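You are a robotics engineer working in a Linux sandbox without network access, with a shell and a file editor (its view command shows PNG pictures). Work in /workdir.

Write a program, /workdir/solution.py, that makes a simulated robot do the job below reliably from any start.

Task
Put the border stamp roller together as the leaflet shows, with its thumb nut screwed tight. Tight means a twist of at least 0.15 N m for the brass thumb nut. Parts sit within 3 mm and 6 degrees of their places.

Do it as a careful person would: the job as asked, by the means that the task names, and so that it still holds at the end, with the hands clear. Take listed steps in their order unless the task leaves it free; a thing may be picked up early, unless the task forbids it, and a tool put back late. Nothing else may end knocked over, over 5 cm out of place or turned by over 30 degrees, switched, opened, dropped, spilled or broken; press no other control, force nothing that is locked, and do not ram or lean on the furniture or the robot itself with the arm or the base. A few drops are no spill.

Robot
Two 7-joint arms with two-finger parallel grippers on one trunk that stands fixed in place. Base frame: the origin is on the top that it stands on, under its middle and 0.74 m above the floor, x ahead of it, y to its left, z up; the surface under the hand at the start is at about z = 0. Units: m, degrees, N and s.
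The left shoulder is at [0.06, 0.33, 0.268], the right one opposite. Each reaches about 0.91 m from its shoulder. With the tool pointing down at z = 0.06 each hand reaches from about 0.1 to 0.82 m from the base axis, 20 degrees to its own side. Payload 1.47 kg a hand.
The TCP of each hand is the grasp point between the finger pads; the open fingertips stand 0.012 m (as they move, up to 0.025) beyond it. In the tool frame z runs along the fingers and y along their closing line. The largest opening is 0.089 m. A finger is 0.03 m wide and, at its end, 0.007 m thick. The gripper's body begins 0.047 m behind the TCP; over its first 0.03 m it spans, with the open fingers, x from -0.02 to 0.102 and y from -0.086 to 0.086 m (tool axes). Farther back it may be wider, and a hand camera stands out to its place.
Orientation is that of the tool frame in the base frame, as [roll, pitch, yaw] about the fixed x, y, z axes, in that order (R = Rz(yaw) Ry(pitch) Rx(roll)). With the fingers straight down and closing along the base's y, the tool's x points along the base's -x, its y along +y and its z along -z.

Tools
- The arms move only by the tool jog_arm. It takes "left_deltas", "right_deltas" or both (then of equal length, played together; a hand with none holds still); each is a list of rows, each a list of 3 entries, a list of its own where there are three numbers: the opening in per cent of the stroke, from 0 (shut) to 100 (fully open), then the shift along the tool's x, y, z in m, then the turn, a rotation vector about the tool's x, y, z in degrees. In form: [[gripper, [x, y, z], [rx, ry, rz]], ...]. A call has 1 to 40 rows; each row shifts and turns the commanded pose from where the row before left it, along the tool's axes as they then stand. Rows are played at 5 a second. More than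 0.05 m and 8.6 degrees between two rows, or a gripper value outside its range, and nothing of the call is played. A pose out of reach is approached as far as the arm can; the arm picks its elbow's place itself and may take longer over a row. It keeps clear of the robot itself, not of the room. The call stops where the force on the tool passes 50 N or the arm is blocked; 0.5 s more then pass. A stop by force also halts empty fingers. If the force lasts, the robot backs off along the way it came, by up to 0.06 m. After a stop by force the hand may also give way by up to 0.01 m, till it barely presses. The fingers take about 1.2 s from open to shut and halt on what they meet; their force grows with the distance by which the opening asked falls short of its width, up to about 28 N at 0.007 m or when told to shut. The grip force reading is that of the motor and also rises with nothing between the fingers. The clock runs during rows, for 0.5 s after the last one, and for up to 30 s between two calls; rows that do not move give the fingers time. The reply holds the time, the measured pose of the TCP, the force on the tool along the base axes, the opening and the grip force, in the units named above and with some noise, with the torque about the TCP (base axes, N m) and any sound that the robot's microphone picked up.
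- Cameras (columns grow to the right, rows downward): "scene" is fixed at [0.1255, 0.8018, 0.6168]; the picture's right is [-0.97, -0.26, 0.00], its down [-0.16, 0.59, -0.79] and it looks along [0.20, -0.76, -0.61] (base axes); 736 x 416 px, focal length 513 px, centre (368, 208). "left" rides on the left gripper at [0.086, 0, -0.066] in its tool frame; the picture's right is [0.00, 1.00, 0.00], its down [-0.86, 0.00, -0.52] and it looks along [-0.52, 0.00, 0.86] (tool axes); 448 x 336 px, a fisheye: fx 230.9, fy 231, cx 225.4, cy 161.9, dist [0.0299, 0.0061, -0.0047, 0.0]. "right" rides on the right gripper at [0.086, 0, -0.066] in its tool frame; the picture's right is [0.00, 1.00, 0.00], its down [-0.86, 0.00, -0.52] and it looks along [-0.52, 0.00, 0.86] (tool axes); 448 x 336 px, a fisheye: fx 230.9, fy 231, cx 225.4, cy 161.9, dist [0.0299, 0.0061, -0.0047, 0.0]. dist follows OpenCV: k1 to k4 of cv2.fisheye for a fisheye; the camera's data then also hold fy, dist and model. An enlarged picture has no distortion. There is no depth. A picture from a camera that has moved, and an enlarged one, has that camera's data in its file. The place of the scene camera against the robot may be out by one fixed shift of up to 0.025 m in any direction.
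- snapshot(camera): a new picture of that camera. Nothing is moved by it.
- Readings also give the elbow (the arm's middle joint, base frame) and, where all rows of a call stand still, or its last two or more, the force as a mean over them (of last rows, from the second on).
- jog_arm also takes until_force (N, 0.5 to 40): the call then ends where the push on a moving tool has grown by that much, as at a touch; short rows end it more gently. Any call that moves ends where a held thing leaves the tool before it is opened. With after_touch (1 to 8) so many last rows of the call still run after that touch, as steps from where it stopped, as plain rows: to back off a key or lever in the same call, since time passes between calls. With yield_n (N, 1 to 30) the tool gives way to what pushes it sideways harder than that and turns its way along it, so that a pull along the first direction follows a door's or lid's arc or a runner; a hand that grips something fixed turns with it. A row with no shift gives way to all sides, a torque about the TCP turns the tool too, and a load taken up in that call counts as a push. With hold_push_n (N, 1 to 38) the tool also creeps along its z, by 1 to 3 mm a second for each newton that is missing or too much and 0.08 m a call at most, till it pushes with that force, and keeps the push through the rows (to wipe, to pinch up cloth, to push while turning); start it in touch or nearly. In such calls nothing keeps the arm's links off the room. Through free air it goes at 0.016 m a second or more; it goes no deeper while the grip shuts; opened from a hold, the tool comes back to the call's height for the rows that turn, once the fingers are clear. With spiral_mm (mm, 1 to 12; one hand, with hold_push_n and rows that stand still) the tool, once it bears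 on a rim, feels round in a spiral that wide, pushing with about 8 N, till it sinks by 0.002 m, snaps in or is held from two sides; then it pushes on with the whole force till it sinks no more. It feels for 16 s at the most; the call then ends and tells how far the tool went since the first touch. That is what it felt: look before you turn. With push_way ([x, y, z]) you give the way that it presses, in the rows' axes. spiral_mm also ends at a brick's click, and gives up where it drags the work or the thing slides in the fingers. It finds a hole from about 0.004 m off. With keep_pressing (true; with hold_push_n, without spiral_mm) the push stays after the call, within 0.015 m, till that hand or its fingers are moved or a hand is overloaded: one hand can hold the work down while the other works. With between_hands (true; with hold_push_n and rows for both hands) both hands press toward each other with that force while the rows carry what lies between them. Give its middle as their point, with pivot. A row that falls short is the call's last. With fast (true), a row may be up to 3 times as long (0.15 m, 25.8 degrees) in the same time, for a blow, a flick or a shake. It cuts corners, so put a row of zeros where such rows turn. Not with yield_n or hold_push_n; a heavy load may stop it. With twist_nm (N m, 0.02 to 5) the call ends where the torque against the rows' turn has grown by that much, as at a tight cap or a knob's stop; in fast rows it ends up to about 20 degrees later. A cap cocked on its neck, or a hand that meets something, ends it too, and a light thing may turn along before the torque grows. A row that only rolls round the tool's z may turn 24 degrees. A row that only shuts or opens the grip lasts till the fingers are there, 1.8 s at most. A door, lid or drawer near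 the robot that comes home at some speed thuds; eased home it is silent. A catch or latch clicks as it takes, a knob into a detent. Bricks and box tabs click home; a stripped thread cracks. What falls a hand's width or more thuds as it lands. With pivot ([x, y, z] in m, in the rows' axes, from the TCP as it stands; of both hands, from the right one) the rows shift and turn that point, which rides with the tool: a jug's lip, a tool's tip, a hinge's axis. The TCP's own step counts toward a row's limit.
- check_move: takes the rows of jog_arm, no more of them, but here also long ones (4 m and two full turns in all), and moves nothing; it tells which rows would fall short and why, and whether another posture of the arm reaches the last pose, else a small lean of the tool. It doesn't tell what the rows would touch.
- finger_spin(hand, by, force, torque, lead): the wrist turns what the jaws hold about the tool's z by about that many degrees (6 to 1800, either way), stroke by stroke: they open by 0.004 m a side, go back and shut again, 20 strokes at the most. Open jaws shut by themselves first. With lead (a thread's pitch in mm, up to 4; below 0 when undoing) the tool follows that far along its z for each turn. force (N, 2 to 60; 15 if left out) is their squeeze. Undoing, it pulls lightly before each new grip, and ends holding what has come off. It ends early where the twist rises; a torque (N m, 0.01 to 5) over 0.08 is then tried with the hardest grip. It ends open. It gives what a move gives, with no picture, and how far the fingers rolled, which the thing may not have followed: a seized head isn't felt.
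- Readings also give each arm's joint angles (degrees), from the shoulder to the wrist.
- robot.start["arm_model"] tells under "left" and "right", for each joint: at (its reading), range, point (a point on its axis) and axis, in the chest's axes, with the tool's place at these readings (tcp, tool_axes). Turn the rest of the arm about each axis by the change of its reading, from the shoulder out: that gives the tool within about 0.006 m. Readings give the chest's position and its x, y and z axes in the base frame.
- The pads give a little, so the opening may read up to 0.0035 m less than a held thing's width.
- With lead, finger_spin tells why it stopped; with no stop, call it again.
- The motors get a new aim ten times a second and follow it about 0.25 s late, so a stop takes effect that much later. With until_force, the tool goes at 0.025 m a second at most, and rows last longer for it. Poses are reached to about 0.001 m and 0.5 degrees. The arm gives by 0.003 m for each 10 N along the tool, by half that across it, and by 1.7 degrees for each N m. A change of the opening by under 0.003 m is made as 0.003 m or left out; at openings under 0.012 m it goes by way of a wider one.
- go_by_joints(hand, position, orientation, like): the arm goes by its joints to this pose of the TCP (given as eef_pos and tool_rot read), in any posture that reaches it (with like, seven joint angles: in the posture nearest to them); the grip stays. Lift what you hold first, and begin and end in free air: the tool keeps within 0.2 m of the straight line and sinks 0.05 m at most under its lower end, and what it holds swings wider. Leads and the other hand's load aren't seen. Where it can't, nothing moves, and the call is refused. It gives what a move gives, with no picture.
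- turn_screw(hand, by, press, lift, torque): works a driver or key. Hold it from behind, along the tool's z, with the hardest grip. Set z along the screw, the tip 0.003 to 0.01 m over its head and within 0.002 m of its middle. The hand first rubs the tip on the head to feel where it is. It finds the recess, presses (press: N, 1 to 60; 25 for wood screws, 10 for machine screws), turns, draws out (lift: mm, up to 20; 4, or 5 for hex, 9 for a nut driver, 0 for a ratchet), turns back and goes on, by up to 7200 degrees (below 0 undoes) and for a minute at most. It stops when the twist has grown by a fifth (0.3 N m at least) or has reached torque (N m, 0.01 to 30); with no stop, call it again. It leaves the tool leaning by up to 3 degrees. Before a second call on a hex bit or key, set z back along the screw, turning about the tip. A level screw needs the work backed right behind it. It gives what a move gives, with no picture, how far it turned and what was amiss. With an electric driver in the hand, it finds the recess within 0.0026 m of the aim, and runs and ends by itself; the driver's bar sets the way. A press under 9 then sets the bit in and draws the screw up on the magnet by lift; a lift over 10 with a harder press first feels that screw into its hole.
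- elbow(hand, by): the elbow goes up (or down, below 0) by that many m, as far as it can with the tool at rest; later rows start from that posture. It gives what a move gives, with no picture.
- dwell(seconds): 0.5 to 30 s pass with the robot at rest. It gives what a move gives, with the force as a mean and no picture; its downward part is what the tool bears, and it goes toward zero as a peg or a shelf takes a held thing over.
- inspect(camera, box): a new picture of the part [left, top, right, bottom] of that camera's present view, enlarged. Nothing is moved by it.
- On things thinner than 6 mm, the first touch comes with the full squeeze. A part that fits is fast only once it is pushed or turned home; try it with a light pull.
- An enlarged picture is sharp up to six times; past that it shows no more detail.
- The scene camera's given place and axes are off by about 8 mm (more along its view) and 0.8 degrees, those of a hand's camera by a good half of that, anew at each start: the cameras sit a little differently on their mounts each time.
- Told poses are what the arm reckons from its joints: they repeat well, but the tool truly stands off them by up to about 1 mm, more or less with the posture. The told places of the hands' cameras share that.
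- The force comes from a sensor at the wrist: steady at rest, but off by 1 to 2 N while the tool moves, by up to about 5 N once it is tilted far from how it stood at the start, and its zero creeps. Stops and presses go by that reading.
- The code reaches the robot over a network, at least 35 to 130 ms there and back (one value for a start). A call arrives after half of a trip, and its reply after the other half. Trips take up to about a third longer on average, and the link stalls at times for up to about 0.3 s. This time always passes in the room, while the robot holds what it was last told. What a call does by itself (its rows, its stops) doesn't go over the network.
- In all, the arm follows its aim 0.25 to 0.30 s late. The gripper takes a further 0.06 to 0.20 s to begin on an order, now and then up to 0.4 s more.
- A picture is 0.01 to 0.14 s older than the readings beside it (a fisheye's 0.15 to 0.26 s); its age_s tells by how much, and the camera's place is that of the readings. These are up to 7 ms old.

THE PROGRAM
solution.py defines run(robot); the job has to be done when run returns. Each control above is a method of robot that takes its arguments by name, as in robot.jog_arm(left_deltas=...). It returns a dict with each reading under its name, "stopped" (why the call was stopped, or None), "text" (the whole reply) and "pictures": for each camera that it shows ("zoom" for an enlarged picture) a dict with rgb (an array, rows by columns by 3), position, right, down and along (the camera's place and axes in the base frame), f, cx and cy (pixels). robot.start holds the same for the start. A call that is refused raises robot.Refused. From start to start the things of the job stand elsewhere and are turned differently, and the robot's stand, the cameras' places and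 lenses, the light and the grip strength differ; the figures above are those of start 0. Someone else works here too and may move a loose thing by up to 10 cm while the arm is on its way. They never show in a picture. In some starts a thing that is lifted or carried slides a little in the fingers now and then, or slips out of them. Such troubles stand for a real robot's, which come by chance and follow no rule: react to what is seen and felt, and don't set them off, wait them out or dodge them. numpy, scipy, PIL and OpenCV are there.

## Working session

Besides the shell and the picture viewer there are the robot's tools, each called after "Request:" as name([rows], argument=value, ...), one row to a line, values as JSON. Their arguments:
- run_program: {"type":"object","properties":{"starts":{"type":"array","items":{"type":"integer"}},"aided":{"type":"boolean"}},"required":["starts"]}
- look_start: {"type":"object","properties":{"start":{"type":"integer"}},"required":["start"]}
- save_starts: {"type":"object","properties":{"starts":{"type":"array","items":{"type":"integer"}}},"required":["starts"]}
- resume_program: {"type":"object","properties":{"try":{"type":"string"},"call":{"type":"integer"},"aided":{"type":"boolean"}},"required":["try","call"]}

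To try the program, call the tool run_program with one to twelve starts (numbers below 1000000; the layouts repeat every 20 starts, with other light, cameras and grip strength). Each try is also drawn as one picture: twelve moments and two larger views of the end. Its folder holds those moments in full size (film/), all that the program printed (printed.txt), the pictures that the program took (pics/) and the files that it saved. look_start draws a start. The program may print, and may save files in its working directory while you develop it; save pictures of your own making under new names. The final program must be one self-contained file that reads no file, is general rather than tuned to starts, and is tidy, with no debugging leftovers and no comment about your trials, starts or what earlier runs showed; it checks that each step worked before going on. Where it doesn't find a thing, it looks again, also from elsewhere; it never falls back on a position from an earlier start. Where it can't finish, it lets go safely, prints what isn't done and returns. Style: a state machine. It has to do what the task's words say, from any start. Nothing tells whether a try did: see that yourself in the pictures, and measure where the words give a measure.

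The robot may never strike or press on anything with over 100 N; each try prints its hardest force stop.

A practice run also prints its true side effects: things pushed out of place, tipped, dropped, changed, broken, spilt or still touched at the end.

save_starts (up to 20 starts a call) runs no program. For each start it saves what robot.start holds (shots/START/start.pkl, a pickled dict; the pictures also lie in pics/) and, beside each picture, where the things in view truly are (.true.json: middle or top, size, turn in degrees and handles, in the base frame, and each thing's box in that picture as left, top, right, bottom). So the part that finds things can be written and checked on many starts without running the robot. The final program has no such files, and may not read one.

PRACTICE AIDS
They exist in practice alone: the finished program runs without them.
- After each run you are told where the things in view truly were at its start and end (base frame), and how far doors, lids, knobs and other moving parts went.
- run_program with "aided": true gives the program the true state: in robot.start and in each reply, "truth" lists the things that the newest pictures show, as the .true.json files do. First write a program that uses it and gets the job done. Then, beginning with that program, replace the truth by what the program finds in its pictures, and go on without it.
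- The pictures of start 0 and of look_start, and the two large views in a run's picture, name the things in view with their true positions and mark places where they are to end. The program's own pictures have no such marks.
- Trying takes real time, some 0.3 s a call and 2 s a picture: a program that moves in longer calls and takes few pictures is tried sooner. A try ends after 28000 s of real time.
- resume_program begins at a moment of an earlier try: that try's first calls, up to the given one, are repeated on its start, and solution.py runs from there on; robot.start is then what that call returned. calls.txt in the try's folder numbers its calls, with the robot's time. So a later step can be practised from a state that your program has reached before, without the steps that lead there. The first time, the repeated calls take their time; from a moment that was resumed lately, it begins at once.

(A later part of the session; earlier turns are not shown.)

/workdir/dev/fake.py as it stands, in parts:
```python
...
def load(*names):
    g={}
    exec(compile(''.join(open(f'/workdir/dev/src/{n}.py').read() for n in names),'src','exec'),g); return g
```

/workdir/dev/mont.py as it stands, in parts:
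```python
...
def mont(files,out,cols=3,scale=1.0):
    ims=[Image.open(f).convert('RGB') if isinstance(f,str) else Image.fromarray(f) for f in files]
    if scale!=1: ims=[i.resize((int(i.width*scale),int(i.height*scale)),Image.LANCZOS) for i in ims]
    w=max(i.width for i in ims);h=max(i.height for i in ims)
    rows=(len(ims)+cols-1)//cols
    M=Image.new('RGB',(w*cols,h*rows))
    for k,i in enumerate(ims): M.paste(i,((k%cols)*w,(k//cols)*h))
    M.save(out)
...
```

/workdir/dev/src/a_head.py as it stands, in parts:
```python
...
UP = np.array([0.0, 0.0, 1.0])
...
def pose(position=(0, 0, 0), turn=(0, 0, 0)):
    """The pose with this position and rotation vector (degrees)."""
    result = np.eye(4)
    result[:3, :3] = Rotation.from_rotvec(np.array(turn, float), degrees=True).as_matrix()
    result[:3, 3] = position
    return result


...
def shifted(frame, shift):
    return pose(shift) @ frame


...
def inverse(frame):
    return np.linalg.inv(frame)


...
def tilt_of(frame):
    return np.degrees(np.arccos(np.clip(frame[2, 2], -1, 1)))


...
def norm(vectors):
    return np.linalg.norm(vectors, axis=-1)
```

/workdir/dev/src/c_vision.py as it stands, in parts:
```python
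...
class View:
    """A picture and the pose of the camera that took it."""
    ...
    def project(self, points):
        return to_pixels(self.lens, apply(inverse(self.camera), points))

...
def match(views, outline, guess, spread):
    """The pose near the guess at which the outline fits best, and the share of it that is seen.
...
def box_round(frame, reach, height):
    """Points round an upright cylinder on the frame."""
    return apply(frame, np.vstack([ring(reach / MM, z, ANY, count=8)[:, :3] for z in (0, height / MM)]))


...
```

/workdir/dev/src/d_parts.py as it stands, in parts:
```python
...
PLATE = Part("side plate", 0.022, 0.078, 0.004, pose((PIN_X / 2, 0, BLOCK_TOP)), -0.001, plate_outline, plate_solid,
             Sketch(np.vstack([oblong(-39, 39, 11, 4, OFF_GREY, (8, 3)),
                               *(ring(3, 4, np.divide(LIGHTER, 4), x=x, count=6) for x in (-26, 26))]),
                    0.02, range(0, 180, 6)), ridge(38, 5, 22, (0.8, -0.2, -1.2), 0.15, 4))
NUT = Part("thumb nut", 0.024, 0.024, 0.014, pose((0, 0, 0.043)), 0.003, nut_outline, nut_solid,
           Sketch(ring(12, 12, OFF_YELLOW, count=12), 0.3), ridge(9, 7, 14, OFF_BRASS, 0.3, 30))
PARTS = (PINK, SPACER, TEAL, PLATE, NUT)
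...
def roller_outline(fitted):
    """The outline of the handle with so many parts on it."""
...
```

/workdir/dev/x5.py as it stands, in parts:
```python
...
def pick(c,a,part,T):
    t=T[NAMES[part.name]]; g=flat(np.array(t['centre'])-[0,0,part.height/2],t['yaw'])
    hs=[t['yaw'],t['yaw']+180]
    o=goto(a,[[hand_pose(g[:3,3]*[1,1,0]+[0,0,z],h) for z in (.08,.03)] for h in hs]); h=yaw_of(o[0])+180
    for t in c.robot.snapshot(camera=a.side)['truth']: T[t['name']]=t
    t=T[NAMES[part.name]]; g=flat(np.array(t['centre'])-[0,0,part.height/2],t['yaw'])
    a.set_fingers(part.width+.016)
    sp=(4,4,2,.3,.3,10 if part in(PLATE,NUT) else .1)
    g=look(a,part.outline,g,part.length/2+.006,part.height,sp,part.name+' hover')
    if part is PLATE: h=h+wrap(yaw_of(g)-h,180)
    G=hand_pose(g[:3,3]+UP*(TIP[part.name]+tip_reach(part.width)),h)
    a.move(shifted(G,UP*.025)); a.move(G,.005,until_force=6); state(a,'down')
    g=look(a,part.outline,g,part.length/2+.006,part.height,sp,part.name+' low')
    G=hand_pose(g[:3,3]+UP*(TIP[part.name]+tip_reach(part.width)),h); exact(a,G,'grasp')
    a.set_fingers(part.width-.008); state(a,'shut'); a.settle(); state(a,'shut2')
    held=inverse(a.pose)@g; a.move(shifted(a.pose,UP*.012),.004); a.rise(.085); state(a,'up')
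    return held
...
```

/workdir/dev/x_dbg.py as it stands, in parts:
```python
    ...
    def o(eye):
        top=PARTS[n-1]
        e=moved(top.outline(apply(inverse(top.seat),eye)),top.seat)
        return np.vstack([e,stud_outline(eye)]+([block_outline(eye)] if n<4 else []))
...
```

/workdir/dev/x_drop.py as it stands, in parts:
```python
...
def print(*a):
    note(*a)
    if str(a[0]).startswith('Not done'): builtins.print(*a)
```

Request:
run_program(starts=[78,79,80,81,82,83,84,85], aided=true)

```text
start 78: the program ran to its end; ended at 503 s after 287 calls; force stops 0; side effects: none; picture: runs/026_start78/film.png
truly, at the start (base frame, m): roller handle middle [0.368, 0.079, 0.025], turned -145.0 degrees; pink stamp wheel middle [0.342, 0.306, 0.012], turned -75.0 degrees; black spacer middle [0.328, -0.101, 0.017], turned -96.0 degrees; teal stamp wheel middle [0.251, 0.327, 0.011], turned -75.0 degrees; steel side plate middle [0.404, -0.144, 0.016], turned -96.0 degrees; brass thumb nut middle [0.32, -0.171, 0.013], turned -96.0 degrees; roller fittings tray middle [0.359, -0.139, 0.009], turned -96.0 degrees; roller leaflet middle [0.607, 0.123, 0.133], turned -87.0 degrees; stamp wheel tray middle [0.295, 0.318, 0.008], turned -75.0 degrees
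truly, at the end (base frame, m): roller handle middle [0.363, 0.089, 0.025], turned -50.0 degrees; pink stamp wheel middle [0.311, 0.151, 0.01], turned 10.0 degrees; teal stamp wheel middle [0.312, 0.151, 0.027], turned -50.0 degrees; steel side plate middle [0.329, 0.131, 0.035], turned -50.0 degrees; brass thumb nut middle [0.311, 0.151, 0.044], turned -3.0 degrees; roller leaflet middle [0.607, 0.123, 0.133], turned -87.0 degrees; roller fittings tray middle [0.359, -0.139, 0.009], turned -96.0 degrees; stamp wheel tray middle [0.295, 0.318, 0.008], turned -75.0 degrees
The roller is together and its thumb nut is tight.

start 79: the program ran to its end; ended at 663 s after 389 calls; force stops 0; side effects: none; picture: runs/026_start79/film.png
truly, at the start (base frame, m): roller handle middle [0.275, 0.11, 0.025], turned -6.0 degrees; pink stamp wheel middle [0.371, 0.314, 0.012], turned -104.0 degrees; black spacer middle [0.319, -0.061, 0.017], turned -96.0 degrees; teal stamp wheel middle [0.302, 0.377, 0.011], turned -104.0 degrees; steel side plate middle [0.395, -0.104, 0.016], turned -96.0 degrees; brass thumb nut middle [0.311, -0.13, 0.013], turned -96.0 degrees; stamp wheel tray middle [0.336, 0.348, 0.008], turned -104.0 degrees; roller leaflet middle [0.593, 0.086, 0.133], turned -85.0 degrees; roller fittings tray middle [0.35, -0.099, 0.009], turned -96.0 degrees
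truly, at the end (base frame, m): roller handle middle [0.31, 0.125, 0.025], turned -41.0 degrees; pink stamp wheel middle [0.249, 0.179, 0.01], turned 154.0 degrees; teal stamp wheel middle [0.249, 0.178, 0.027], turned 145.0 degrees; steel side plate middle [0.269, 0.161, 0.035], turned -41.0 degrees; brass thumb nut middle [0.249, 0.178, 0.044], turned -152.0 degrees; roller fittings tray middle [0.35, -0.099, 0.009], turned -96.0 degrees; roller leaflet middle [0.593, 0.086, 0.133], turned -85.0 degrees; stamp wheel tray middle [0.336, 0.348, 0.008], turned -104.0 degrees
Fit: stopped (left hand): the held thing left the tool; the commanded pose is now the measured one.
Fit: stopped (left hand): the held thing left the tool; the commanded pose is now the measured one.
Fetch: the left hand did not arrive: stopped in row 3 (left hand): the held thing left the tool; the commanded pose is now the measured one.
The roller is together and its thumb nut is tight.

start 80: the program ran to its end; ended at 506 s after 286 calls; force stops 0; side effects: none; picture: runs/026_start80/film.png
truly, at the start (base frame, m): roller handle middle [0.343, 0.107, 0.025], turned -19.0 degrees; pink stamp wheel middle [0.387, 0.385, 0.012], turned -67.0 degrees; black spacer middle [0.231, -0.051, 0.017], turned -91.0 degrees; teal stamp wheel middle [0.294, 0.395, 0.011], turned -67.0 degrees; steel side plate middle [0.311, -0.088, 0.016], turned -91.0 degrees; brass thumb nut middle [0.23, -0.121, 0.013], turned -91.0 degrees; stamp wheel tray middle [0.338, 0.392, 0.008], turned -67.0 degrees; roller leaflet middle [0.597, 0.052, 0.133], turned -92.0 degrees; roller fittings tray middle [0.266, -0.087, 0.009], turned -91.0 degrees
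truly, at the end (base frame, m): roller handle middle [0.322, 0.139, 0.025], turned -41.0 degrees; pink stamp wheel middle [0.261, 0.192, 0.01], turned -172.0 degrees; teal stamp wheel middle [0.261, 0.192, 0.027], turned -138.0 degrees; steel side plate middle [0.281, 0.175, 0.035], turned 139.0 degrees; brass thumb nut middle [0.261, 0.192, 0.044], turned -159.0 degrees; roller leaflet middle [0.597, 0.052, 0.133], turned -92.0 degrees; roller fittings tray middle [0.266, -0.087, 0.009], turned -91.0 degrees; stamp wheel tray middle [0.338, 0.392, 0.008], turned -67.0 degrees
The roller is together and its thumb nut is tight.

start 81: the program ran to its end; ended at 524 s after 303 calls; force stops 0; side effects: none; picture: runs/026_start81/film.png
truly, at the start (base frame, m): roller handle middle [0.264, 0.119, 0.025], turned -1.0 degrees; pink stamp wheel middle [0.318, 0.333, 0.012], turned -101.0 degrees; black spacer middle [0.256, -0.012, 0.017], turned -83.0 degrees; teal stamp wheel middle [0.246, 0.393, 0.011], turned -101.0 degrees; steel side plate middle [0.34, -0.038, 0.016], turned -83.0 degrees; brass thumb nut middle [0.264, -0.082, 0.013], turned -83.0 degrees; roller fittings tray middle [0.295, -0.043, 0.009], turned -83.0 degrees; roller leaflet middle [0.584, 0.158, 0.133], turned -99.0 degrees; stamp wheel tray middle [0.282, 0.366, 0.008], turned -101.0 degrees
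truly, at the end (base frame, m): roller handle middle [0.312, 0.168, 0.025], turned -40.0 degrees; pink stamp wheel middle [0.25, 0.22, 0.01], turned 149.0 degrees; teal stamp wheel middle [0.25, 0.22, 0.027], turned 144.0 degrees; steel side plate middle [0.27, 0.204, 0.035], turned 140.0 degrees; brass thumb nut middle [0.25, 0.22, 0.044], turned -133.0 degrees; roller leaflet middle [0.584, 0.158, 0.133], turned -99.0 degrees; roller fittings tray middle [0.295, -0.043, 0.009], turned -83.0 degrees; stamp wheel tray middle [0.282, 0.366, 0.008], turned -101.0 degrees
The roller is together and its thumb nut is tight.

start 82: the program ran to its end; ended at 503 s after 281 calls; force stops 0; side effects: none; picture: runs/026_start82/film.png
truly, at the start (base frame, m): roller handle middle [0.27, 0.061, 0.025], turned 71.0 degrees; pink stamp wheel middle [0.293, 0.266, 0.012], turned -89.0 degrees; black spacer middle [0.194, -0.144, 0.017], turned -79.0 degrees; teal stamp wheel middle [0.21, 0.31, 0.011], turned -89.0 degrees; steel side plate middle [0.279, -0.164, 0.016], turned -79.0 degrees; brass thumb nut middle [0.207, -0.213, 0.013], turned -79.0 degrees; roller leaflet middle [0.487, 0.03, 0.133], turned -94.0 degrees; roller fittings tray middle [0.235, -0.172, 0.009], turned -79.0 degrees; stamp wheel tray middle [0.251, 0.29, 0.008], turned -89.0 degrees
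truly, at the end (base frame, m): roller handle middle [0.268, 0.054, 0.025], turned -70.0 degrees; pink stamp wheel middle [0.24, 0.13, 0.01], turned 141.0 degrees; teal stamp wheel middle [0.24, 0.13, 0.027], turned 7.0 degrees; steel side plate middle [0.249, 0.105, 0.035], turned 111.0 degrees; brass thumb nut middle [0.24, 0.13, 0.044], turned -165.0 degrees; roller leaflet middle [0.487, 0.03, 0.133], turned -94.0 degrees; roller fittings tray middle [0.235, -0.172, 0.009], turned -79.0 degrees; stamp wheel tray middle [0.251, 0.29, 0.008], turned -89.0 degrees
The roller is together and its thumb nut is tight.

start 83: the program ran to its end; ended at 522 s after 305 calls; force stops 0; side effects: none; picture: runs/026_start83/film.png
truly, at the start (base frame, m): roller handle middle [0.183, 0.177, 0.025], turned -71.0 degrees; pink stamp wheel middle [0.31, 0.386, 0.012], turned -81.0 degrees; black spacer middle [0.203, -0.053, 0.017], turned -115.0 degrees; teal stamp wheel middle [0.222, 0.417, 0.011], turned -81.0 degrees; steel side plate middle [0.26, -0.118, 0.016], turned -115.0 degrees; brass thumb nut middle [0.173, -0.116, 0.013], turned -115.0 degrees; roller leaflet middle [0.474, 0.071, 0.133], turned -90.0 degrees; roller fittings tray middle [0.22, -0.099, 0.009], turned -115.0 degrees; stamp wheel tray middle [0.264, 0.404, 0.008], turned -81.0 degrees
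truly, at the end (base frame, m): roller handle middle [0.272, 0.116, 0.025], turned -67.0 degrees; pink stamp wheel middle [0.24, 0.19, 0.01], turned 146.0 degrees; teal stamp wheel middle [0.24, 0.19, 0.027], turned 168.0 degrees; steel side plate middle [0.25, 0.166, 0.035], turned 113.0 degrees; brass thumb nut middle [0.24, 0.19, 0.044], turned 135.0 degrees; roller leaflet middle [0.474, 0.071, 0.133], turned -90.0 degrees; roller fittings tray middle [0.22, -0.099, 0.009], turned -115.0 degrees; stamp wheel tray middle [0.264, 0.404, 0.008], turned -81.0 degrees
The roller is together and its thumb nut is tight.

start 84: the program ran to its end; ended at 468 s after 243 calls; force stops 0; side effects: none; picture: runs/026_start84/film.png
truly, at the start (base frame, m): roller handle middle [0.341, 0.151, 0.025], turned -55.0 degrees; pink stamp wheel middle [0.363, 0.376, 0.012], turned -100.0 degrees; black spacer middle [0.302, -0.117, 0.017], turned -62.0 degrees; teal stamp wheel middle [0.29, 0.435, 0.011], turned -100.0 degrees; steel side plate middle [0.39, -0.11, 0.016], turned -62.0 degrees; brass thumb nut middle [0.335, -0.178, 0.013], turned -62.0 degrees; roller fittings tray middle [0.35, -0.131, 0.009], turned -62.0 degrees; roller leaflet middle [0.605, 0.097, 0.133], turned -89.0 degrees; stamp wheel tray middle [0.326, 0.408, 0.008], turned -100.0 degrees
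truly, at the end (base frame, m): roller handle middle [0.34, 0.152, 0.025], turned -56.0 degrees; pink stamp wheel middle [0.296, 0.22, 0.01], turned 133.0 degrees; teal stamp wheel middle [0.296, 0.219, 0.027], turned 144.0 degrees; steel side plate middle [0.31, 0.198, 0.035], turned 124.0 degrees; brass thumb nut middle [0.295, 0.219, 0.044], turned -138.0 degrees; roller leaflet middle [0.605, 0.097, 0.133], turned -89.0 degrees; roller fittings tray middle [0.35, -0.131, 0.009], turned -62.0 degrees; stamp wheel tray middle [0.326, 0.408, 0.008], turned -100.0 degrees
The roller is together and its thumb nut is tight.

start 85: the program ran to its end; ended at 515 s after 290 calls; force stops 0; side effects: none; picture: runs/026_start85/film.png
truly, at the start (base frame, m): roller handle middle [0.272, 0.074, 0.025], turned 10.0 degrees; pink stamp wheel middle [0.307, 0.282, 0.012], turned -80.0 degrees; black spacer middle [0.224, -0.218, 0.017], turned -68.0 degrees; teal stamp wheel middle [0.219, 0.312, 0.011], turned -80.0 degrees; steel side plate middle [0.312, -0.22, 0.016], turned -68.0 degrees; brass thumb nut middle [0.251, -0.283, 0.013], turned -68.0 degrees; roller leaflet middle [0.518, -0.059, 0.133], turned -89.0 degrees; roller fittings tray middle [0.27, -0.237, 0.009], turned -68.0 degrees; stamp wheel tray middle [0.262, 0.3, 0.008], turned -80.0 degrees
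truly, at the end (base frame, m): roller handle middle [0.291, 0.019, 0.025], turned -61.0 degrees; pink stamp wheel middle [0.251, 0.089, 0.01], turned -21.0 degrees; teal stamp wheel middle [0.251, 0.089, 0.027], turned 24.0 degrees; steel side plate middle [0.264, 0.066, 0.035], turned -61.0 degrees; brass thumb nut middle [0.251, 0.09, 0.044], turned 37.0 degrees; roller leaflet middle [0.518, -0.059, 0.133], turned -89.0 degrees; roller fittings tray middle [0.27, -0.237, 0.009], turned -68.0 degrees; stamp wheel tray middle [0.262, 0.3, 0.008], turned -80.0 degrees
The roller is together and its thumb nut is tight.
```

```bash
cd /workdir; ls; ls shots | tr '\n' ' '; ls shots/1 shots/1/pics 2>/dev/null; ls runs | head -30 | tr '\n' ' '; cat dev/mont.py
```

```text
__pycache__
dev
pics
runs
shots
solution.py
start0
0 1 10 11 12 13 14 15 16 17 18 19 2 3 4 5 6 7 8 9 shots/1:
pics
start.pkl

shots/1/pics:
000_left.json
000_left.png
000_left.true.json
000_right.json
000_right.png
000_right.true.json
000_scene.json
000_scene.png
000_scene.true.json
002_start0 003_start0 004_start16 004_start4 005_start14 005_start4 006_start0 006_start6 006_start8 006_start9 007_start4 008_start4 009_start4 010_start4 011_start4 012_start4 013_start4 014_start20 014_start21 014_start22 014_start23 014_start24 014_start25 014_start26 014_start27 014_start28 014_start29 014_start30 014_start31 015_start32 import sys
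from PIL import Image
def mont(files,out,cols=3,scale=1.0):
    ims=[Image.open(f).convert('RGB') if isinstance(f,str) else Image.fromarray(f) for f in files]
    if scale!=1: ims=[i.resize((int(i.width*scale),int(i.height*scale)),Image.LANCZOS) for i in ims]
    w=max(i.width for i in ims);h=max(i.height for i in ims)
    rows=(len(ims)+cols-1)//cols
    M=Image.new('RGB',(w*cols,h*rows))
    for k,i in enumerate(ims): M.paste(i,((k%cols)*w,(k//cols)*h))
    M.save(out)
if __name__=='__main__':
    mont(sys.argv[4:],sys.argv[1],int(sys.argv[2]),float(sys.argv[3]))
```

```bash
cd /workdir; python3 - <<'E'
import json,sys
sys.path.insert(0,'dev')
from PIL import Image
import numpy as np
from mont import mont
ims=[]
for s in range(20):
    best=None
    for cam in ('left','right'):
        t=json.load(open(f'shots/{s}/pics/000_{cam}.true.json'))
        things=t if isinstance(t,list) else t.get('things',t)
        for th in things:
            if 'leaflet' in th['name']:
                b=th['box']; a=(b[2]-b[0])*(b[3]-b[1])
                if best is None or a>best[0]: best=(a,cam,b)
    im=Image.open(f'shots/{s}/pics/000_{best[1]}.png').crop([int(v) for v in best[2]])
    ims.append(np.array(im.resize((380,260),Image.LANCZOS)))
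mont(ims,'dev/a.png',4)
E
ls runs/002_start0/pics | head -40 | tr '\n' ' '
```

```text
000_left.json 000_left.png 000_right.json 000_right.png 000_scene.json 000_scene.png 001_zoom.json 001_zoom.png 002_zoom.json 002_zoom.png 003_zoom.json 003_zoom.png 004_zoom.json 004_zoom.png 005_zoom.json 005_zoom.png 006_zoom.json 006_zoom.png 007_zoom.json 007_zoom.png 008_zoom.json 008_zoom.png 009_zoom.json 009_zoom.png 010_zoom.json 010_zoom.png 
```

View /workdir/dev/a.png

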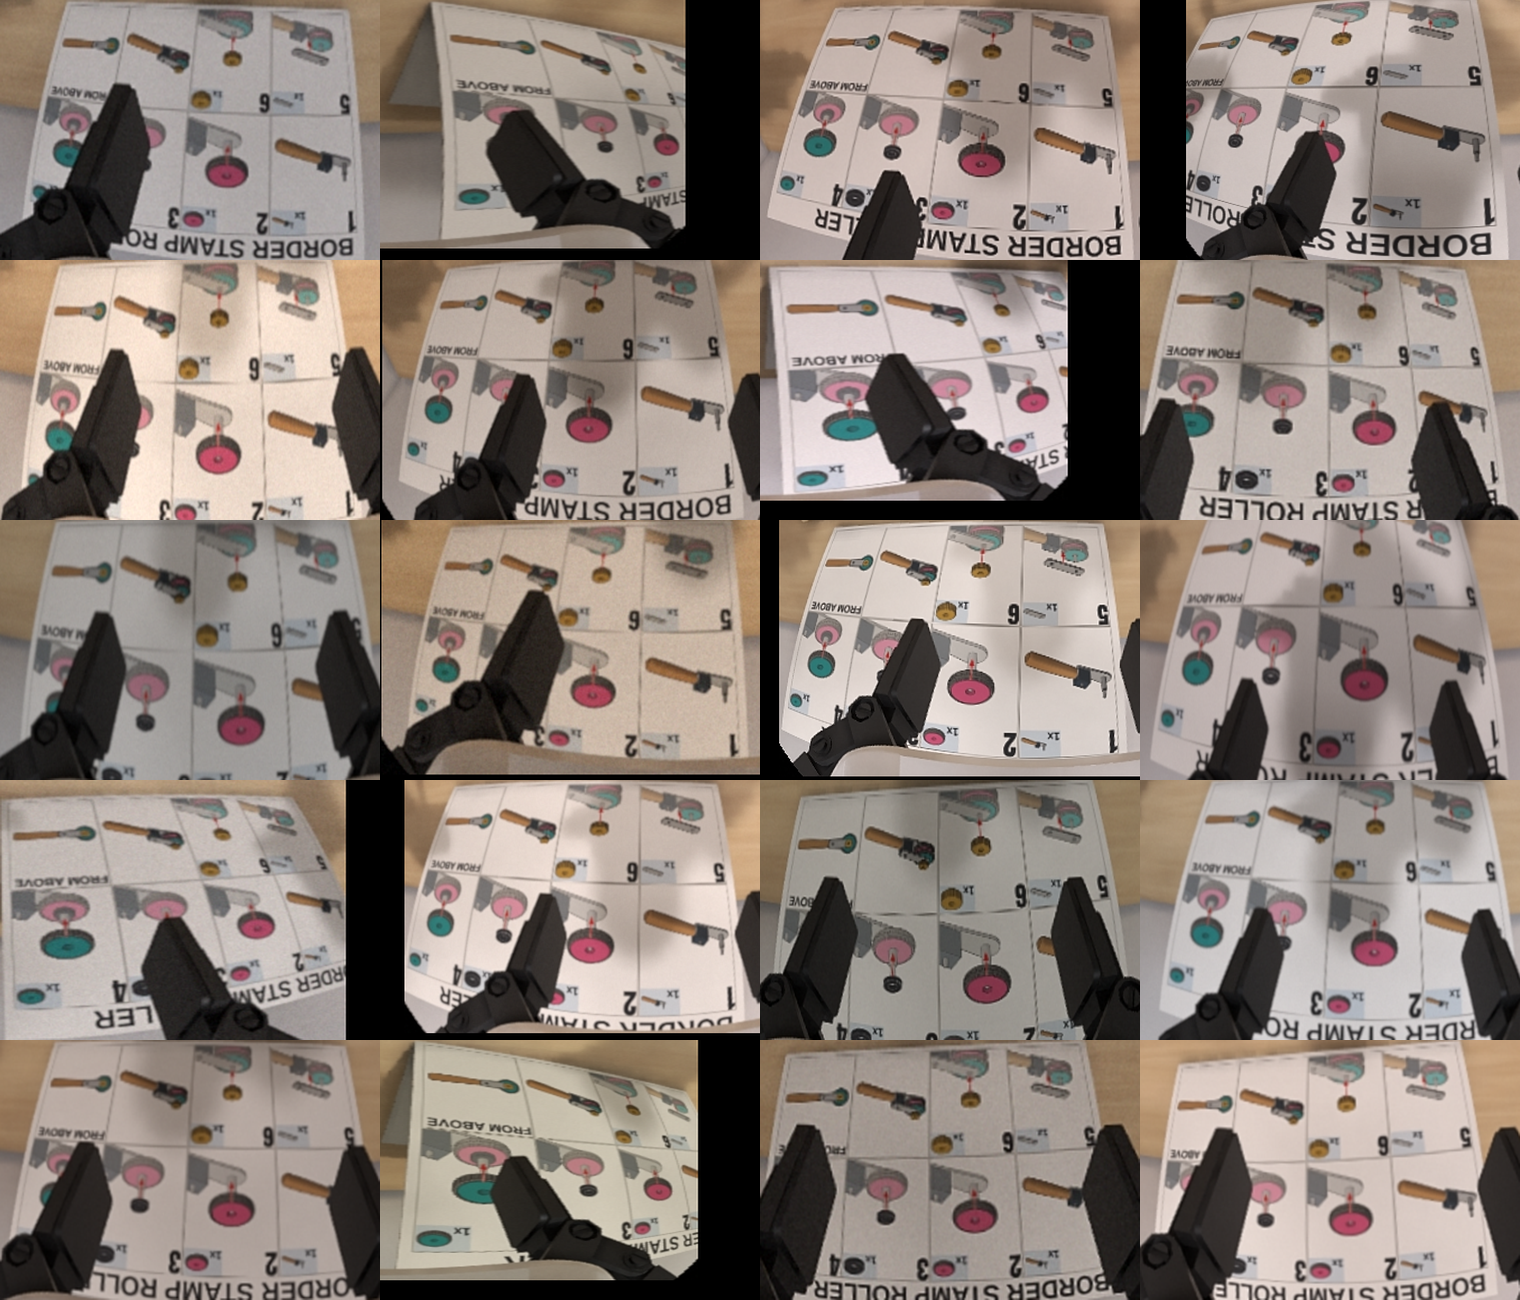

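```bash
cd /workdir/dev; cat > t40.py <<'E'
import glob,pickle,numpy as np,collections
S=collections.defaultdict(list)
for d in sorted(glob.glob('../runs/01[89]_*')+glob.glob('../runs/02*')):
    try: L=pickle.load(open(d+'/log.pkl','rb'))
    except Exception as e: continue
    for e in L:
        if e['state'] in('check','screw','hold','fit','arrange','prepare'):
            S[e['state'],e['tag'],e['fitted'] if e['tag']=='roller' else ''].append((round(e['support'],2),d[-11:]))
for k in sorted(S,key=str):
    v=sorted(S[k]); print(k,len(v),[float(x[0]) for x in v[:6]],v[len(v)//2][0],v[0][1])
E
python3 t40.py; grep -l 'does not show\|not where' ../runs/01[4-9]_*/dbg.txt ../runs/026*/dbg.txt; cat x_drop.py
```

```text
('arrange', 'roller', 0) 41 [0.0, 0.0, 0.0, 0.01, 0.07, 0.13] 0.82 019_start52
('arrange', 'roller', 1) 1 [0.63] 0.63 021_start62
('arrange', 'roller', 3) 3 [0.35, 0.71, 0.75] 0.71 020_start59
('arrange', 'roller', 5) 1 [0.69] 0.69 018_start42
('check', 'pink wheel', '') 56 [0.78, 0.79, 0.79, 0.79, 0.79, 0.79] 0.82 020_start59
('check', 'roller', 1) 34 [0.7, 0.72, 0.74, 0.74, 0.76, 0.76] 0.86 026_start85
('check', 'roller', 2) 31 [0.64, 0.68, 0.69, 0.71, 0.71, 0.72] 0.79 026_start85
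('check', 'roller', 3) 30 [0.67, 0.67, 0.68, 0.69, 0.76, 0.77] 0.87 026_start81
('check', 'roller', 4) 26 [0.63, 0.65, 0.67, 0.68, 0.7, 0.7] 0.72 018_start46
('check', 'roller', 5) 24 [0.61, 0.68, 0.68, 0.69, 0.69, 0.7] 0.73 026_start85
('check', 'side plate', '') 45 [0.65, 0.66, 0.69, 0.7, 0.72, 0.72] 0.76 020_start57
('check', 'spacer', '') 56 [0.48, 0.48, 0.51, 0.55, 0.55, 0.55] 0.67 020_start57
('check', 'teal wheel', '') 45 [0.8, 0.8, 0.81, 0.82, 0.82, 0.82] 0.86 026_start80
('check', 'thumb nut', '') 38 [0.57, 0.67, 0.75, 0.8, 0.81, 0.81] 0.85 019_start51
('fit', 'pink wheel', '') 61 [0.87, 0.87, 0.87, 0.87, 0.87, 0.87] 0.89 018_start47
('fit', 'roller', 0) 52 [0.65, 0.73, 0.76, 0.79, 0.8, 0.81] 0.94 020_start57
('fit', 'roller', 1) 43 [0.69, 0.72, 0.74, 0.74, 0.82, 0.82] 0.86 025_start76
('fit', 'roller', 2) 43 [0.59, 0.61, 0.61, 0.63, 0.64, 0.69] 0.78 021_start61
('fit', 'roller', 3) 36 [0.65, 0.68, 0.71, 0.72, 0.75, 0.77] 0.87 021_start63
('fit', 'roller', 4) 28 [0.6, 0.67, 0.67, 0.68, 0.68, 0.69] 0.71 024_start73
('fit', 'side plate', '') 65 [0.58, 0.59, 0.62, 0.64, 0.65, 0.65] 0.72 019_start49
('fit', 'spacer', '') 80 [0.5, 0.51, 0.52, 0.53, 0.53, 0.53] 0.6 026_start81
('fit', 'teal wheel', '') 53 [0.86, 0.86, 0.87, 0.87, 0.87, 0.87] 0.9 026_start79
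('fit', 'thumb nut', '') 50 [0.65, 0.65, 0.71, 0.71, 0.73, 0.74] 0.78 024_start73
('hold', 'roller', 5) 68 [0.65, 0.65, 0.65, 0.67, 0.69, 0.69] 0.76 019_start50
('prepare', 'fingers', '') 90 [0.37, 0.39, 0.4, 0.4, 0.41, 0.47] 0.97 019_start49
('screw', 'roller', 5) 51 [0.56, 0.64, 0.65, 0.66, 0.66, 0.68] 0.75 019_start48
('screw', 'thumb nut', '') 66 [0.78, 0.8, 0.81, 0.81, 0.82, 0.82] 0.86 026_start80
../runs/018_start46/dbg.txt
../runs/019_start49/dbg.txt
../runs/019_start50/dbg.txt
../runs/019_start51/dbg.txt
../runs/019_start52/dbg.txt

MOST_VISITS=60
DROPS=2
_rng=None; _n={}
def _drop(self,d,key,tag):
    _n[key]=_n.get(key,0)+1
    self.left.move(shifted(self.left.pose,d)); self.left.set_fingers(self.part.width+0.012)
    self.held=None
    raise Setback(f'TEST DROP {self.part.name} {tag}')
def rng(self):
    global _rng
    if _rng is None: _rng=np.random.default_rng(int(abs(self.bench.handle[0,3])*1e7))
    return _rng
_mh=Job.measure_held
def mh(self):
    _mh(self); key=self.part.name
    if _n.get(key,0)<DROPS and self.left.pose[2,3]>0.085:
        r=rng(self).uniform(0.002,0.04); a=rng(self).uniform(0,2*np.pi); d=np.array([r*np.cos(a),r*np.sin(a),0])
        _drop(self,d,key,(d@self.bench.handle[:3,:3]*1e3).round()[:2])
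Job.measure_held=mh
_fit=Job.fit
def fit(self):
    key=self.part.name+'t'
    if not _n.get(key):
        d=(self.bench.handle-self.left.pose)[:3,3]*[1,1,0]; d=d/norm(d)*rng(self).uniform(0.0,0.1)
        _drop(self,d,key,f'tray {norm(d)*1e3:.0f}')
    return _fit(self)
Job.fit=fit
_sv=Job.survey
def sv(self):
    self._fails=getattr(self,'_fails',0)+1
    if self._fails>5: return State.GIVE_UP
    return _sv(self)
Job.survey=sv
_sh=Job.shut
def sh(self,arm,w,name):
    _sh(self,arm,w,name)
    if name!='handle': self._fails=0
Job.shut=sh
Job.hold=lambda self: State.END
_run=run
def run(robot):
    global _rng
    _rng=None; _n.clear(); _run(robot)
def print(*a):
    note(*a)
    if str(a[0]).startswith('Not done'): builtins.print(*a)
```

```bash
cd /workdir/dev; for s in 018_start46 019_start49 019_start50 019_start51 019_start52; do echo == $s; grep -v '^ \|^\[' ../runs/$s/dbg.txt | cut -c1-110 | uniq -c | head -14; done; cat > t41.py <<'E'
import glob,pickle,numpy as np,collections
from mont import mont
v=[]
for d in sorted(glob.glob('../runs/01[89]_*')+glob.glob('../runs/02*')):
    try: L=pickle.load(open(d+'/log.pkl','rb'))
    except Exception as e: continue
    for k,e in enumerate(L):
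        if e['state'] in('check','fit') and e['tag']=='spacer': v.append((e['state'],e['support'],f'{d}/v{k+1:03d}.jpg'))
v.sort()
a=[x for x in v if x[0]=='check'][:4]; b=[x for x in v if x[0]=='fit'][:4]
print(a,b); mont([x[2] for x in a+b],'a.png',4,0.75)
E
python3 t41.py
```

```text
== 018_start46
      1 The pink wheel is on.
      1 The spacer is on.
      1 Fetch: the teal wheel is not where it should be.
      1 The teal wheel is on.
      1 The side plate is on.
      1 The thumb nut is on.
      1 Screw: the thumb nut is not tight on the plate.
      1 The roller is together and its thumb nut is tight.
== 019_start49
      1 The pink wheel is on.
      1 The spacer is on.
      1 Fetch: the teal wheel is not where it should be.
      1 The teal wheel is on.
      1 The side plate is on.
      1 The thumb nut is on.
      1 The roller is together and its thumb nut is tight.
== 019_start50
      8 Prepare: the left camera does not see its fingers clearly.
      1 Arrange: the roller is not where it was.
      1 The pink wheel is on.
      1 The spacer is on.
      1 The teal wheel is on.
      1 The side plate is on.
      1 The thumb nut is on.
      1 The roller is together and its thumb nut is tight.
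== 019_start51
      1 The pink wheel is on.
      1 The spacer is on.
      1 Fetch: the teal wheel is not where it should be.
      1 The teal wheel is on.
      1 Fit: stopped (left hand): the held thing left the tool; the commanded pose is now the measured one.
      1 Fetch: the left hand has no proper hold of the side plate.
      1 The side plate is on.
      1 The thumb nut is on.
      1 The roller is together and its thumb nut is tight.
== 019_start52
      1 Arrange: the roller is not where it was.
      1 The pink wheel is on.
      1 The spacer is on.
      1 The teal wheel is on.
      1 Fit: stopped (left hand): the held thing left the tool; the commanded pose is now the measured one.
     19 Fetch: something is in the way of the left fingers.
      1 Not done: the side plate is not on, the thumb nut is not on, the thumb nut is not tight.
[('check', np.float64(0.47703639580036267), '../runs/020_start57/v104.jpg'), ('check', np.float64(0.48423527032799946), '../runs/026_start85/v049.jpg'), ('check', np.float64(0.506042203766804), '../runs/026_start82/v049.jpg'), ('check', np.float64(0.5450331048359546), '../runs/026_start78/v051.jpg')] [('fit', np.float64(0.49725552537384266), '../runs/026_start81/v047.jpg'), ('fit', np.float64(0.5116428016446046), '../runs/026_start81/v046.jpg'), ('fit', np.float64(0.5240704543568503), '../runs/024_start72/v069.jpg'), ('fit', np.float64(0.5271853830594416), '../runs/024_start72/v070.jpg')]
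```

View /workdir/dev/a.png

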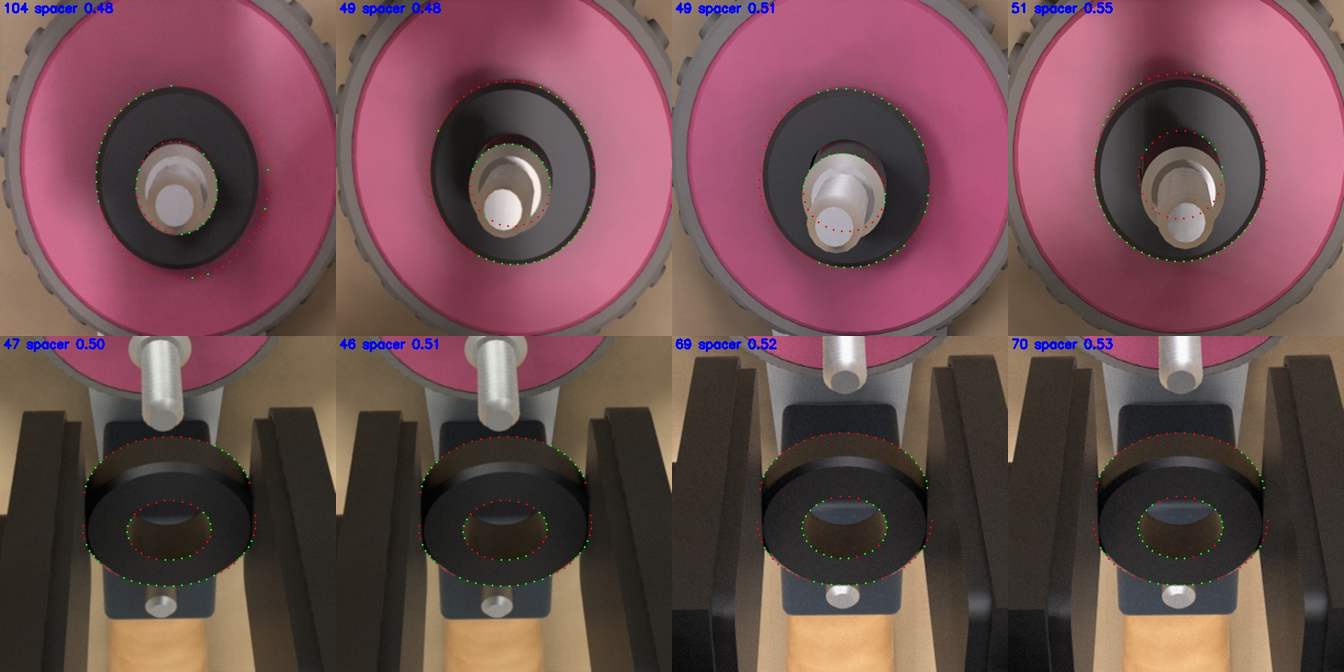

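```bash
cd /workdir/dev; cat > t42.py <<'E'
import glob,pickle,numpy as np,collections
exec(''.join(open(f).read() for f in sorted(glob.glob('src/[a-f]_*.py'))))
np.set_printoptions(precision=2,suppress=True,linewidth=200)
def filt(o):
    def f(eye):
        e=o(eye); return e[np.abs(norm(e[:,:2])-0.005)>0.001]
    return f
R=collections.defaultdict(list); F=[]
for d in sorted(glob.glob('../runs/02[0-6]*')):
    try: L=pickle.load(open(d+'/log.pkl','rb'))
    except Exception as e: continue
    F+=[round(e['support'],2) for e in L if e['tag']=='fingers' and e['spread'][0]==2]
    for k,e in enumerate(L):
        if e['state']=='check' and e['tag'] in('spacer','pink wheel','teal wheel') and e['spread'][3]<10:
            part=next(p for p in PARTS if p.name==e['tag'])
            ro=next((x for x in L[k+1:k+3] if x['tag']=='roller'),None)
            if ro is None: continue
            v=View(e['pic'],e['camera']); vr=View(ro['pic'],ro['camera'])
            for name,w in(('old',lambda o:o),('new',filt)):
                f=match([v],w(part.outline),e['guess'],e['spread'])
                a=match([v],w(part.outline),e['guess'],(*e['spread'][:3],25,25,.1)) if f.support<.9 else f
                asl=a.support>f.support+.1; f=a if asl else f
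                r=match([vr],w(roller_outline(ro['fitted'])),ro['guess'],ro['spread'])
                m=inverse(r.pose@part.seat)@f.pose
                R[part.name,name].append([f.support,r.support,norm(m[:2,3])*1e3,m[2,3]*1e3,tilt_of(m),asl])
for k in sorted(R):
    a=np.array(R[k]); print(k,len(a),'min',a.min(0),'med',np.median(a,0),'max',a.max(0))
print(sorted(map(float,F))[:8],len(F))
E
time python3 t42.py
```

```text
('pink wheel', 'new') 22 min [ 0.97  0.75  0.   -0.37  0.06  0.  ] med [1.   0.94 0.05 0.05 0.14 0.  ] max [1.   0.99 0.17 0.31 0.33 0.  ]
('pink wheel', 'old') 22 min [ 0.78  0.7   0.01 -0.41  0.01  0.  ] med [0.82 0.85 0.05 0.04 0.11 0.  ] max [0.87 0.89 0.16 0.31 0.31 0.  ]
('spacer', 'new') 19 min [0.76 0.7  0.   0.14 0.05 0.  ] med [0.91 0.91 0.11 0.83 3.12 1.  ] max [1.   0.98 0.38 1.25 7.11 1.  ]
('spacer', 'old') 19 min [0.55 0.64 0.1  0.08 0.03 0.  ] med [0.67 0.78 0.18 0.81 0.12 0.  ] max [0.8  0.86 0.35 1.33 0.46 0.  ]
('teal wheel', 'new') 19 min [ 0.97  0.71  0.01 -0.48  0.03  0.  ] med [1.   0.95 0.05 0.09 0.15 0.  ] max [1.   0.97 0.15 0.24 0.35 0.  ]
('teal wheel', 'old') 19 min [ 0.8   0.67  0.01 -0.47  0.02  0.  ] med [0.86 0.88 0.05 0.11 0.17 0.  ] max [0.96 0.92 0.15 0.28 0.38 0.  ]
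[0.9, 0.9, 0.9, 0.91, 0.93, 0.95, 0.96, 0.96] 25
real	0m16.345s
user	0m15.673s
sys	0m0.876s
```

```bash
cd /workdir/dev; cat > t43.py <<'E'
import glob,pickle,numpy as np,collections
exec(''.join(open(f).read() for f in sorted(glob.glob('src/[a-f]_*.py'))))
np.set_printoptions(precision=2,suppress=True,linewidth=200)
R=collections.defaultdict(list)
def crop(e,pts):
    v=View(e['pic'],e['camera']); p=v.project(pts); lo=np.clip(p.min(0),0,None).astype(int); hi=p.max(0).astype(int)
    im=e['pic']['rgb'][lo[1]:hi[1],lo[0]:hi[0]]; s=448/max(im.shape[:2])
    return View(dict(rgb=cv2.resize(im,None,fx=s,fy=s,interpolation=cv2.INTER_CUBIC),f=e['pic']['f']*s,cx=(e['pic']['cx']-lo[0])*s,cy=(e['pic']['cy']-lo[1])*s),e['camera'])
for d in sorted(glob.glob('../runs/02[4-6]*')):
    try: L=pickle.load(open(d+'/log.pkl','rb'))
    except Exception as e: continue
    for k,e in enumerate(L):
        if e['state'] in('fit','survey') and e['tag']=='roller' and e['support']>.55 and e['fitted']<5:
            if len(R[e['state'],PARTS[e['fitted']].name])>14: continue
            part=PARTS[e['fitted']]; g=shifted(e['pose']@part.seat,.006*UP)
            v=crop(e,box_round(g,part.length/2+.007,part.height)); turn=9 if part in(PLATE,NUT) else .1
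            f=match([v],part.outline,g,(5,5,14,2,2,turn)); a=match([v],part.outline,g,(5,5,14,25,25,turn))
            f=a if a.support>f.support+.1 else f
            m=inverse(e['pose']@part.seat)@f.pose
            ok=norm(m[:2,3])<.002 and m[2,3]<.0035 and tilt_of(m)<4
            R[e['state'],part.name].append(f'{f.support:.2f}'+'*'*bool(ok))
for k in sorted(R): print(k,*sorted(R[k]))
E
sed -i 's/part in(PLATE,NUT)/part is PLATE or part is NUT/' t43.py; time python3 t43.py
```

```text
('fit', 'pink wheel') 0.15 0.16 0.16 0.17 0.17 0.17 0.17 0.17 0.18 0.18 0.19 0.19 0.20 0.21
('fit', 'side plate') 0.35 0.35 0.36 0.39 0.40 0.41 0.42 0.44 0.45 0.45 0.45* 0.47 0.47*
('fit', 'spacer') 0.08 0.19* 0.21 0.21 0.21 0.21* 0.25 0.26 0.26 0.26 0.26 0.27 0.28 0.30
('fit', 'teal wheel') 0.12 0.12 0.12* 0.13* 0.13* 0.14 0.14* 0.15 0.15* 0.16* 0.19* 0.20* 0.21* 0.21* 0.23*
('fit', 'thumb nut') 0.15 0.17 0.17 0.18 0.18 0.18 0.19* 0.20 0.20 0.20* 0.21* 0.24* 0.27
('survey', 'pink wheel') 0.05 0.06 0.06 0.06 0.07 0.07 0.07 0.08 0.08 0.08 0.09 0.10 0.10 0.11 0.11
('survey', 'side plate') 0.26 0.26 0.26* 0.26* 0.27 0.27* 0.28 0.28 0.29 0.29 0.29* 0.30 0.30 0.31 0.32*
('survey', 'spacer') 0.08 0.09 0.09 0.09 0.12 0.12 0.13 0.13 0.13 0.14 0.14 0.14 0.15 0.19* 0.21*
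('survey', 'teal wheel') 0.06 0.06 0.06 0.08 0.09 0.09 0.18 0.19 0.20 0.22 0.22 0.22 0.23 0.24 0.26
('survey', 'thumb nut') 0.13 0.15 0.15 0.17 0.17 0.18 0.18 0.18 0.18 0.18 0.18 0.19 0.20 0.21 0.22
real	0m13.930s
user	0m13.827s
sys	0m0.345s
```

```bash
cd /workdir/runs; grep -h -E '^(Arrange|Hold|Screw|Check|Leave|Recover|Set_down|Survey|Prepare)' 01[4-9]_*/dbg.txt 026*/dbg.txt | cut -c1-130 | sed 's/row [0-9]*/row N/' | sort | uniq -c | sort -rn; grep -l 'Arrange.*left the tool' 0*/dbg.txt; grep -v '^    v' 026_start79/dbg.txt | grep -A6 'left the tool;' | cut -c1-150 | head -40
```

```text
     17 Screw: the thumb nut is not tight on the plate.
     13 Survey: the handle is not to be seen.
      8 Prepare: the left camera does not see its fingers clearly.
      2 Arrange: the roller is not where it was.
      1 Arrange: the left hand did not arrive: stopped in row N (left hand): the held thing left the tool; the commanded pose is now the m
017_start41/dbg.txt
024_start73/dbg.txt
      [241] left go_by_joints 0 {} [432.6  61.3  87.6 -99.1  14.5] F [1.  1.1 0.1] Tz 0.03 w 0.0 stopped (left hand): the held thing left the tool; th
Fit: stopped (left hand): the held thing left the tool; the commanded pose is now the measured one.
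[241] RECOVER fitted=3
[244] SURVEY fitted=3
[251] FETCH fitted=3
      [265] left jog_arm 13 {'until_force': 4.0} [ 427.5  109.5   25.1 -116.5    0.2] F [-0.2 -0.8  2.1] Tz 0.0 w 37.7  
      [267] left jog_arm 1 {} [ 427.6  109.7   25.8 -116.5    0.1] F [-0.9  0.   4.7] Tz 0.03 w 22.1  
[270] FIT fitted=3
      [276] left go_by_joints 0 {} [329.1 118.3  88.4 146.2   0.3] F [ 0.1 -0.1  0.3] Tz -0.01 w 0.0 stopped (left hand): the held thing left the tool
Fit: stopped (left hand): the held thing left the tool; the commanded pose is now the measured one.
[276] RECOVER fitted=3
[279] SURVEY fitted=3
[287] FETCH fitted=3
      [300] left jog_arm 15 {'until_force': 4.0} [ 347.3  148.    16.2 -134.8    0.2] F [ 0.1 -0.4  0.4] Tz 0.0 w 88.4  
      [302] left jog_arm 1 {} [ 347.2  147.8   17.2 -134.8    0.2] F [-0.4  0.4  3.6] Tz -0.02 w 77.9  
      [305] left jog_arm 3 {} [ 348.1  147.9   29.3 -134.8    0. ] F [ 0.1 -0.1  0.6] Tz -0.01 w 0.0 stopped in row 3 (left hand): the held thing left
Fetch: the left hand did not arrive: stopped in row 3 (left hand): the held thing left the tool; the commanded pose is now the measured one.
[305] RECOVER fitted=3
[310] SURVEY fitted=3
[317] FETCH fitted=3
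      [331] left jog_arm 15 {'until_force': 4.0} [ 349.5  145.7   16.1 -137.2    0.2] F [ 0.4 -0.2  0.7] Tz 0.0 w 86.0  
      [333] left jog_arm 1 {} [ 350.   145.2   17.1 -137.2    0.1] F [-0.2  0.3  3.6] Tz -0.01 w 77.9  
[337] SET_DOWN fitted=3
```

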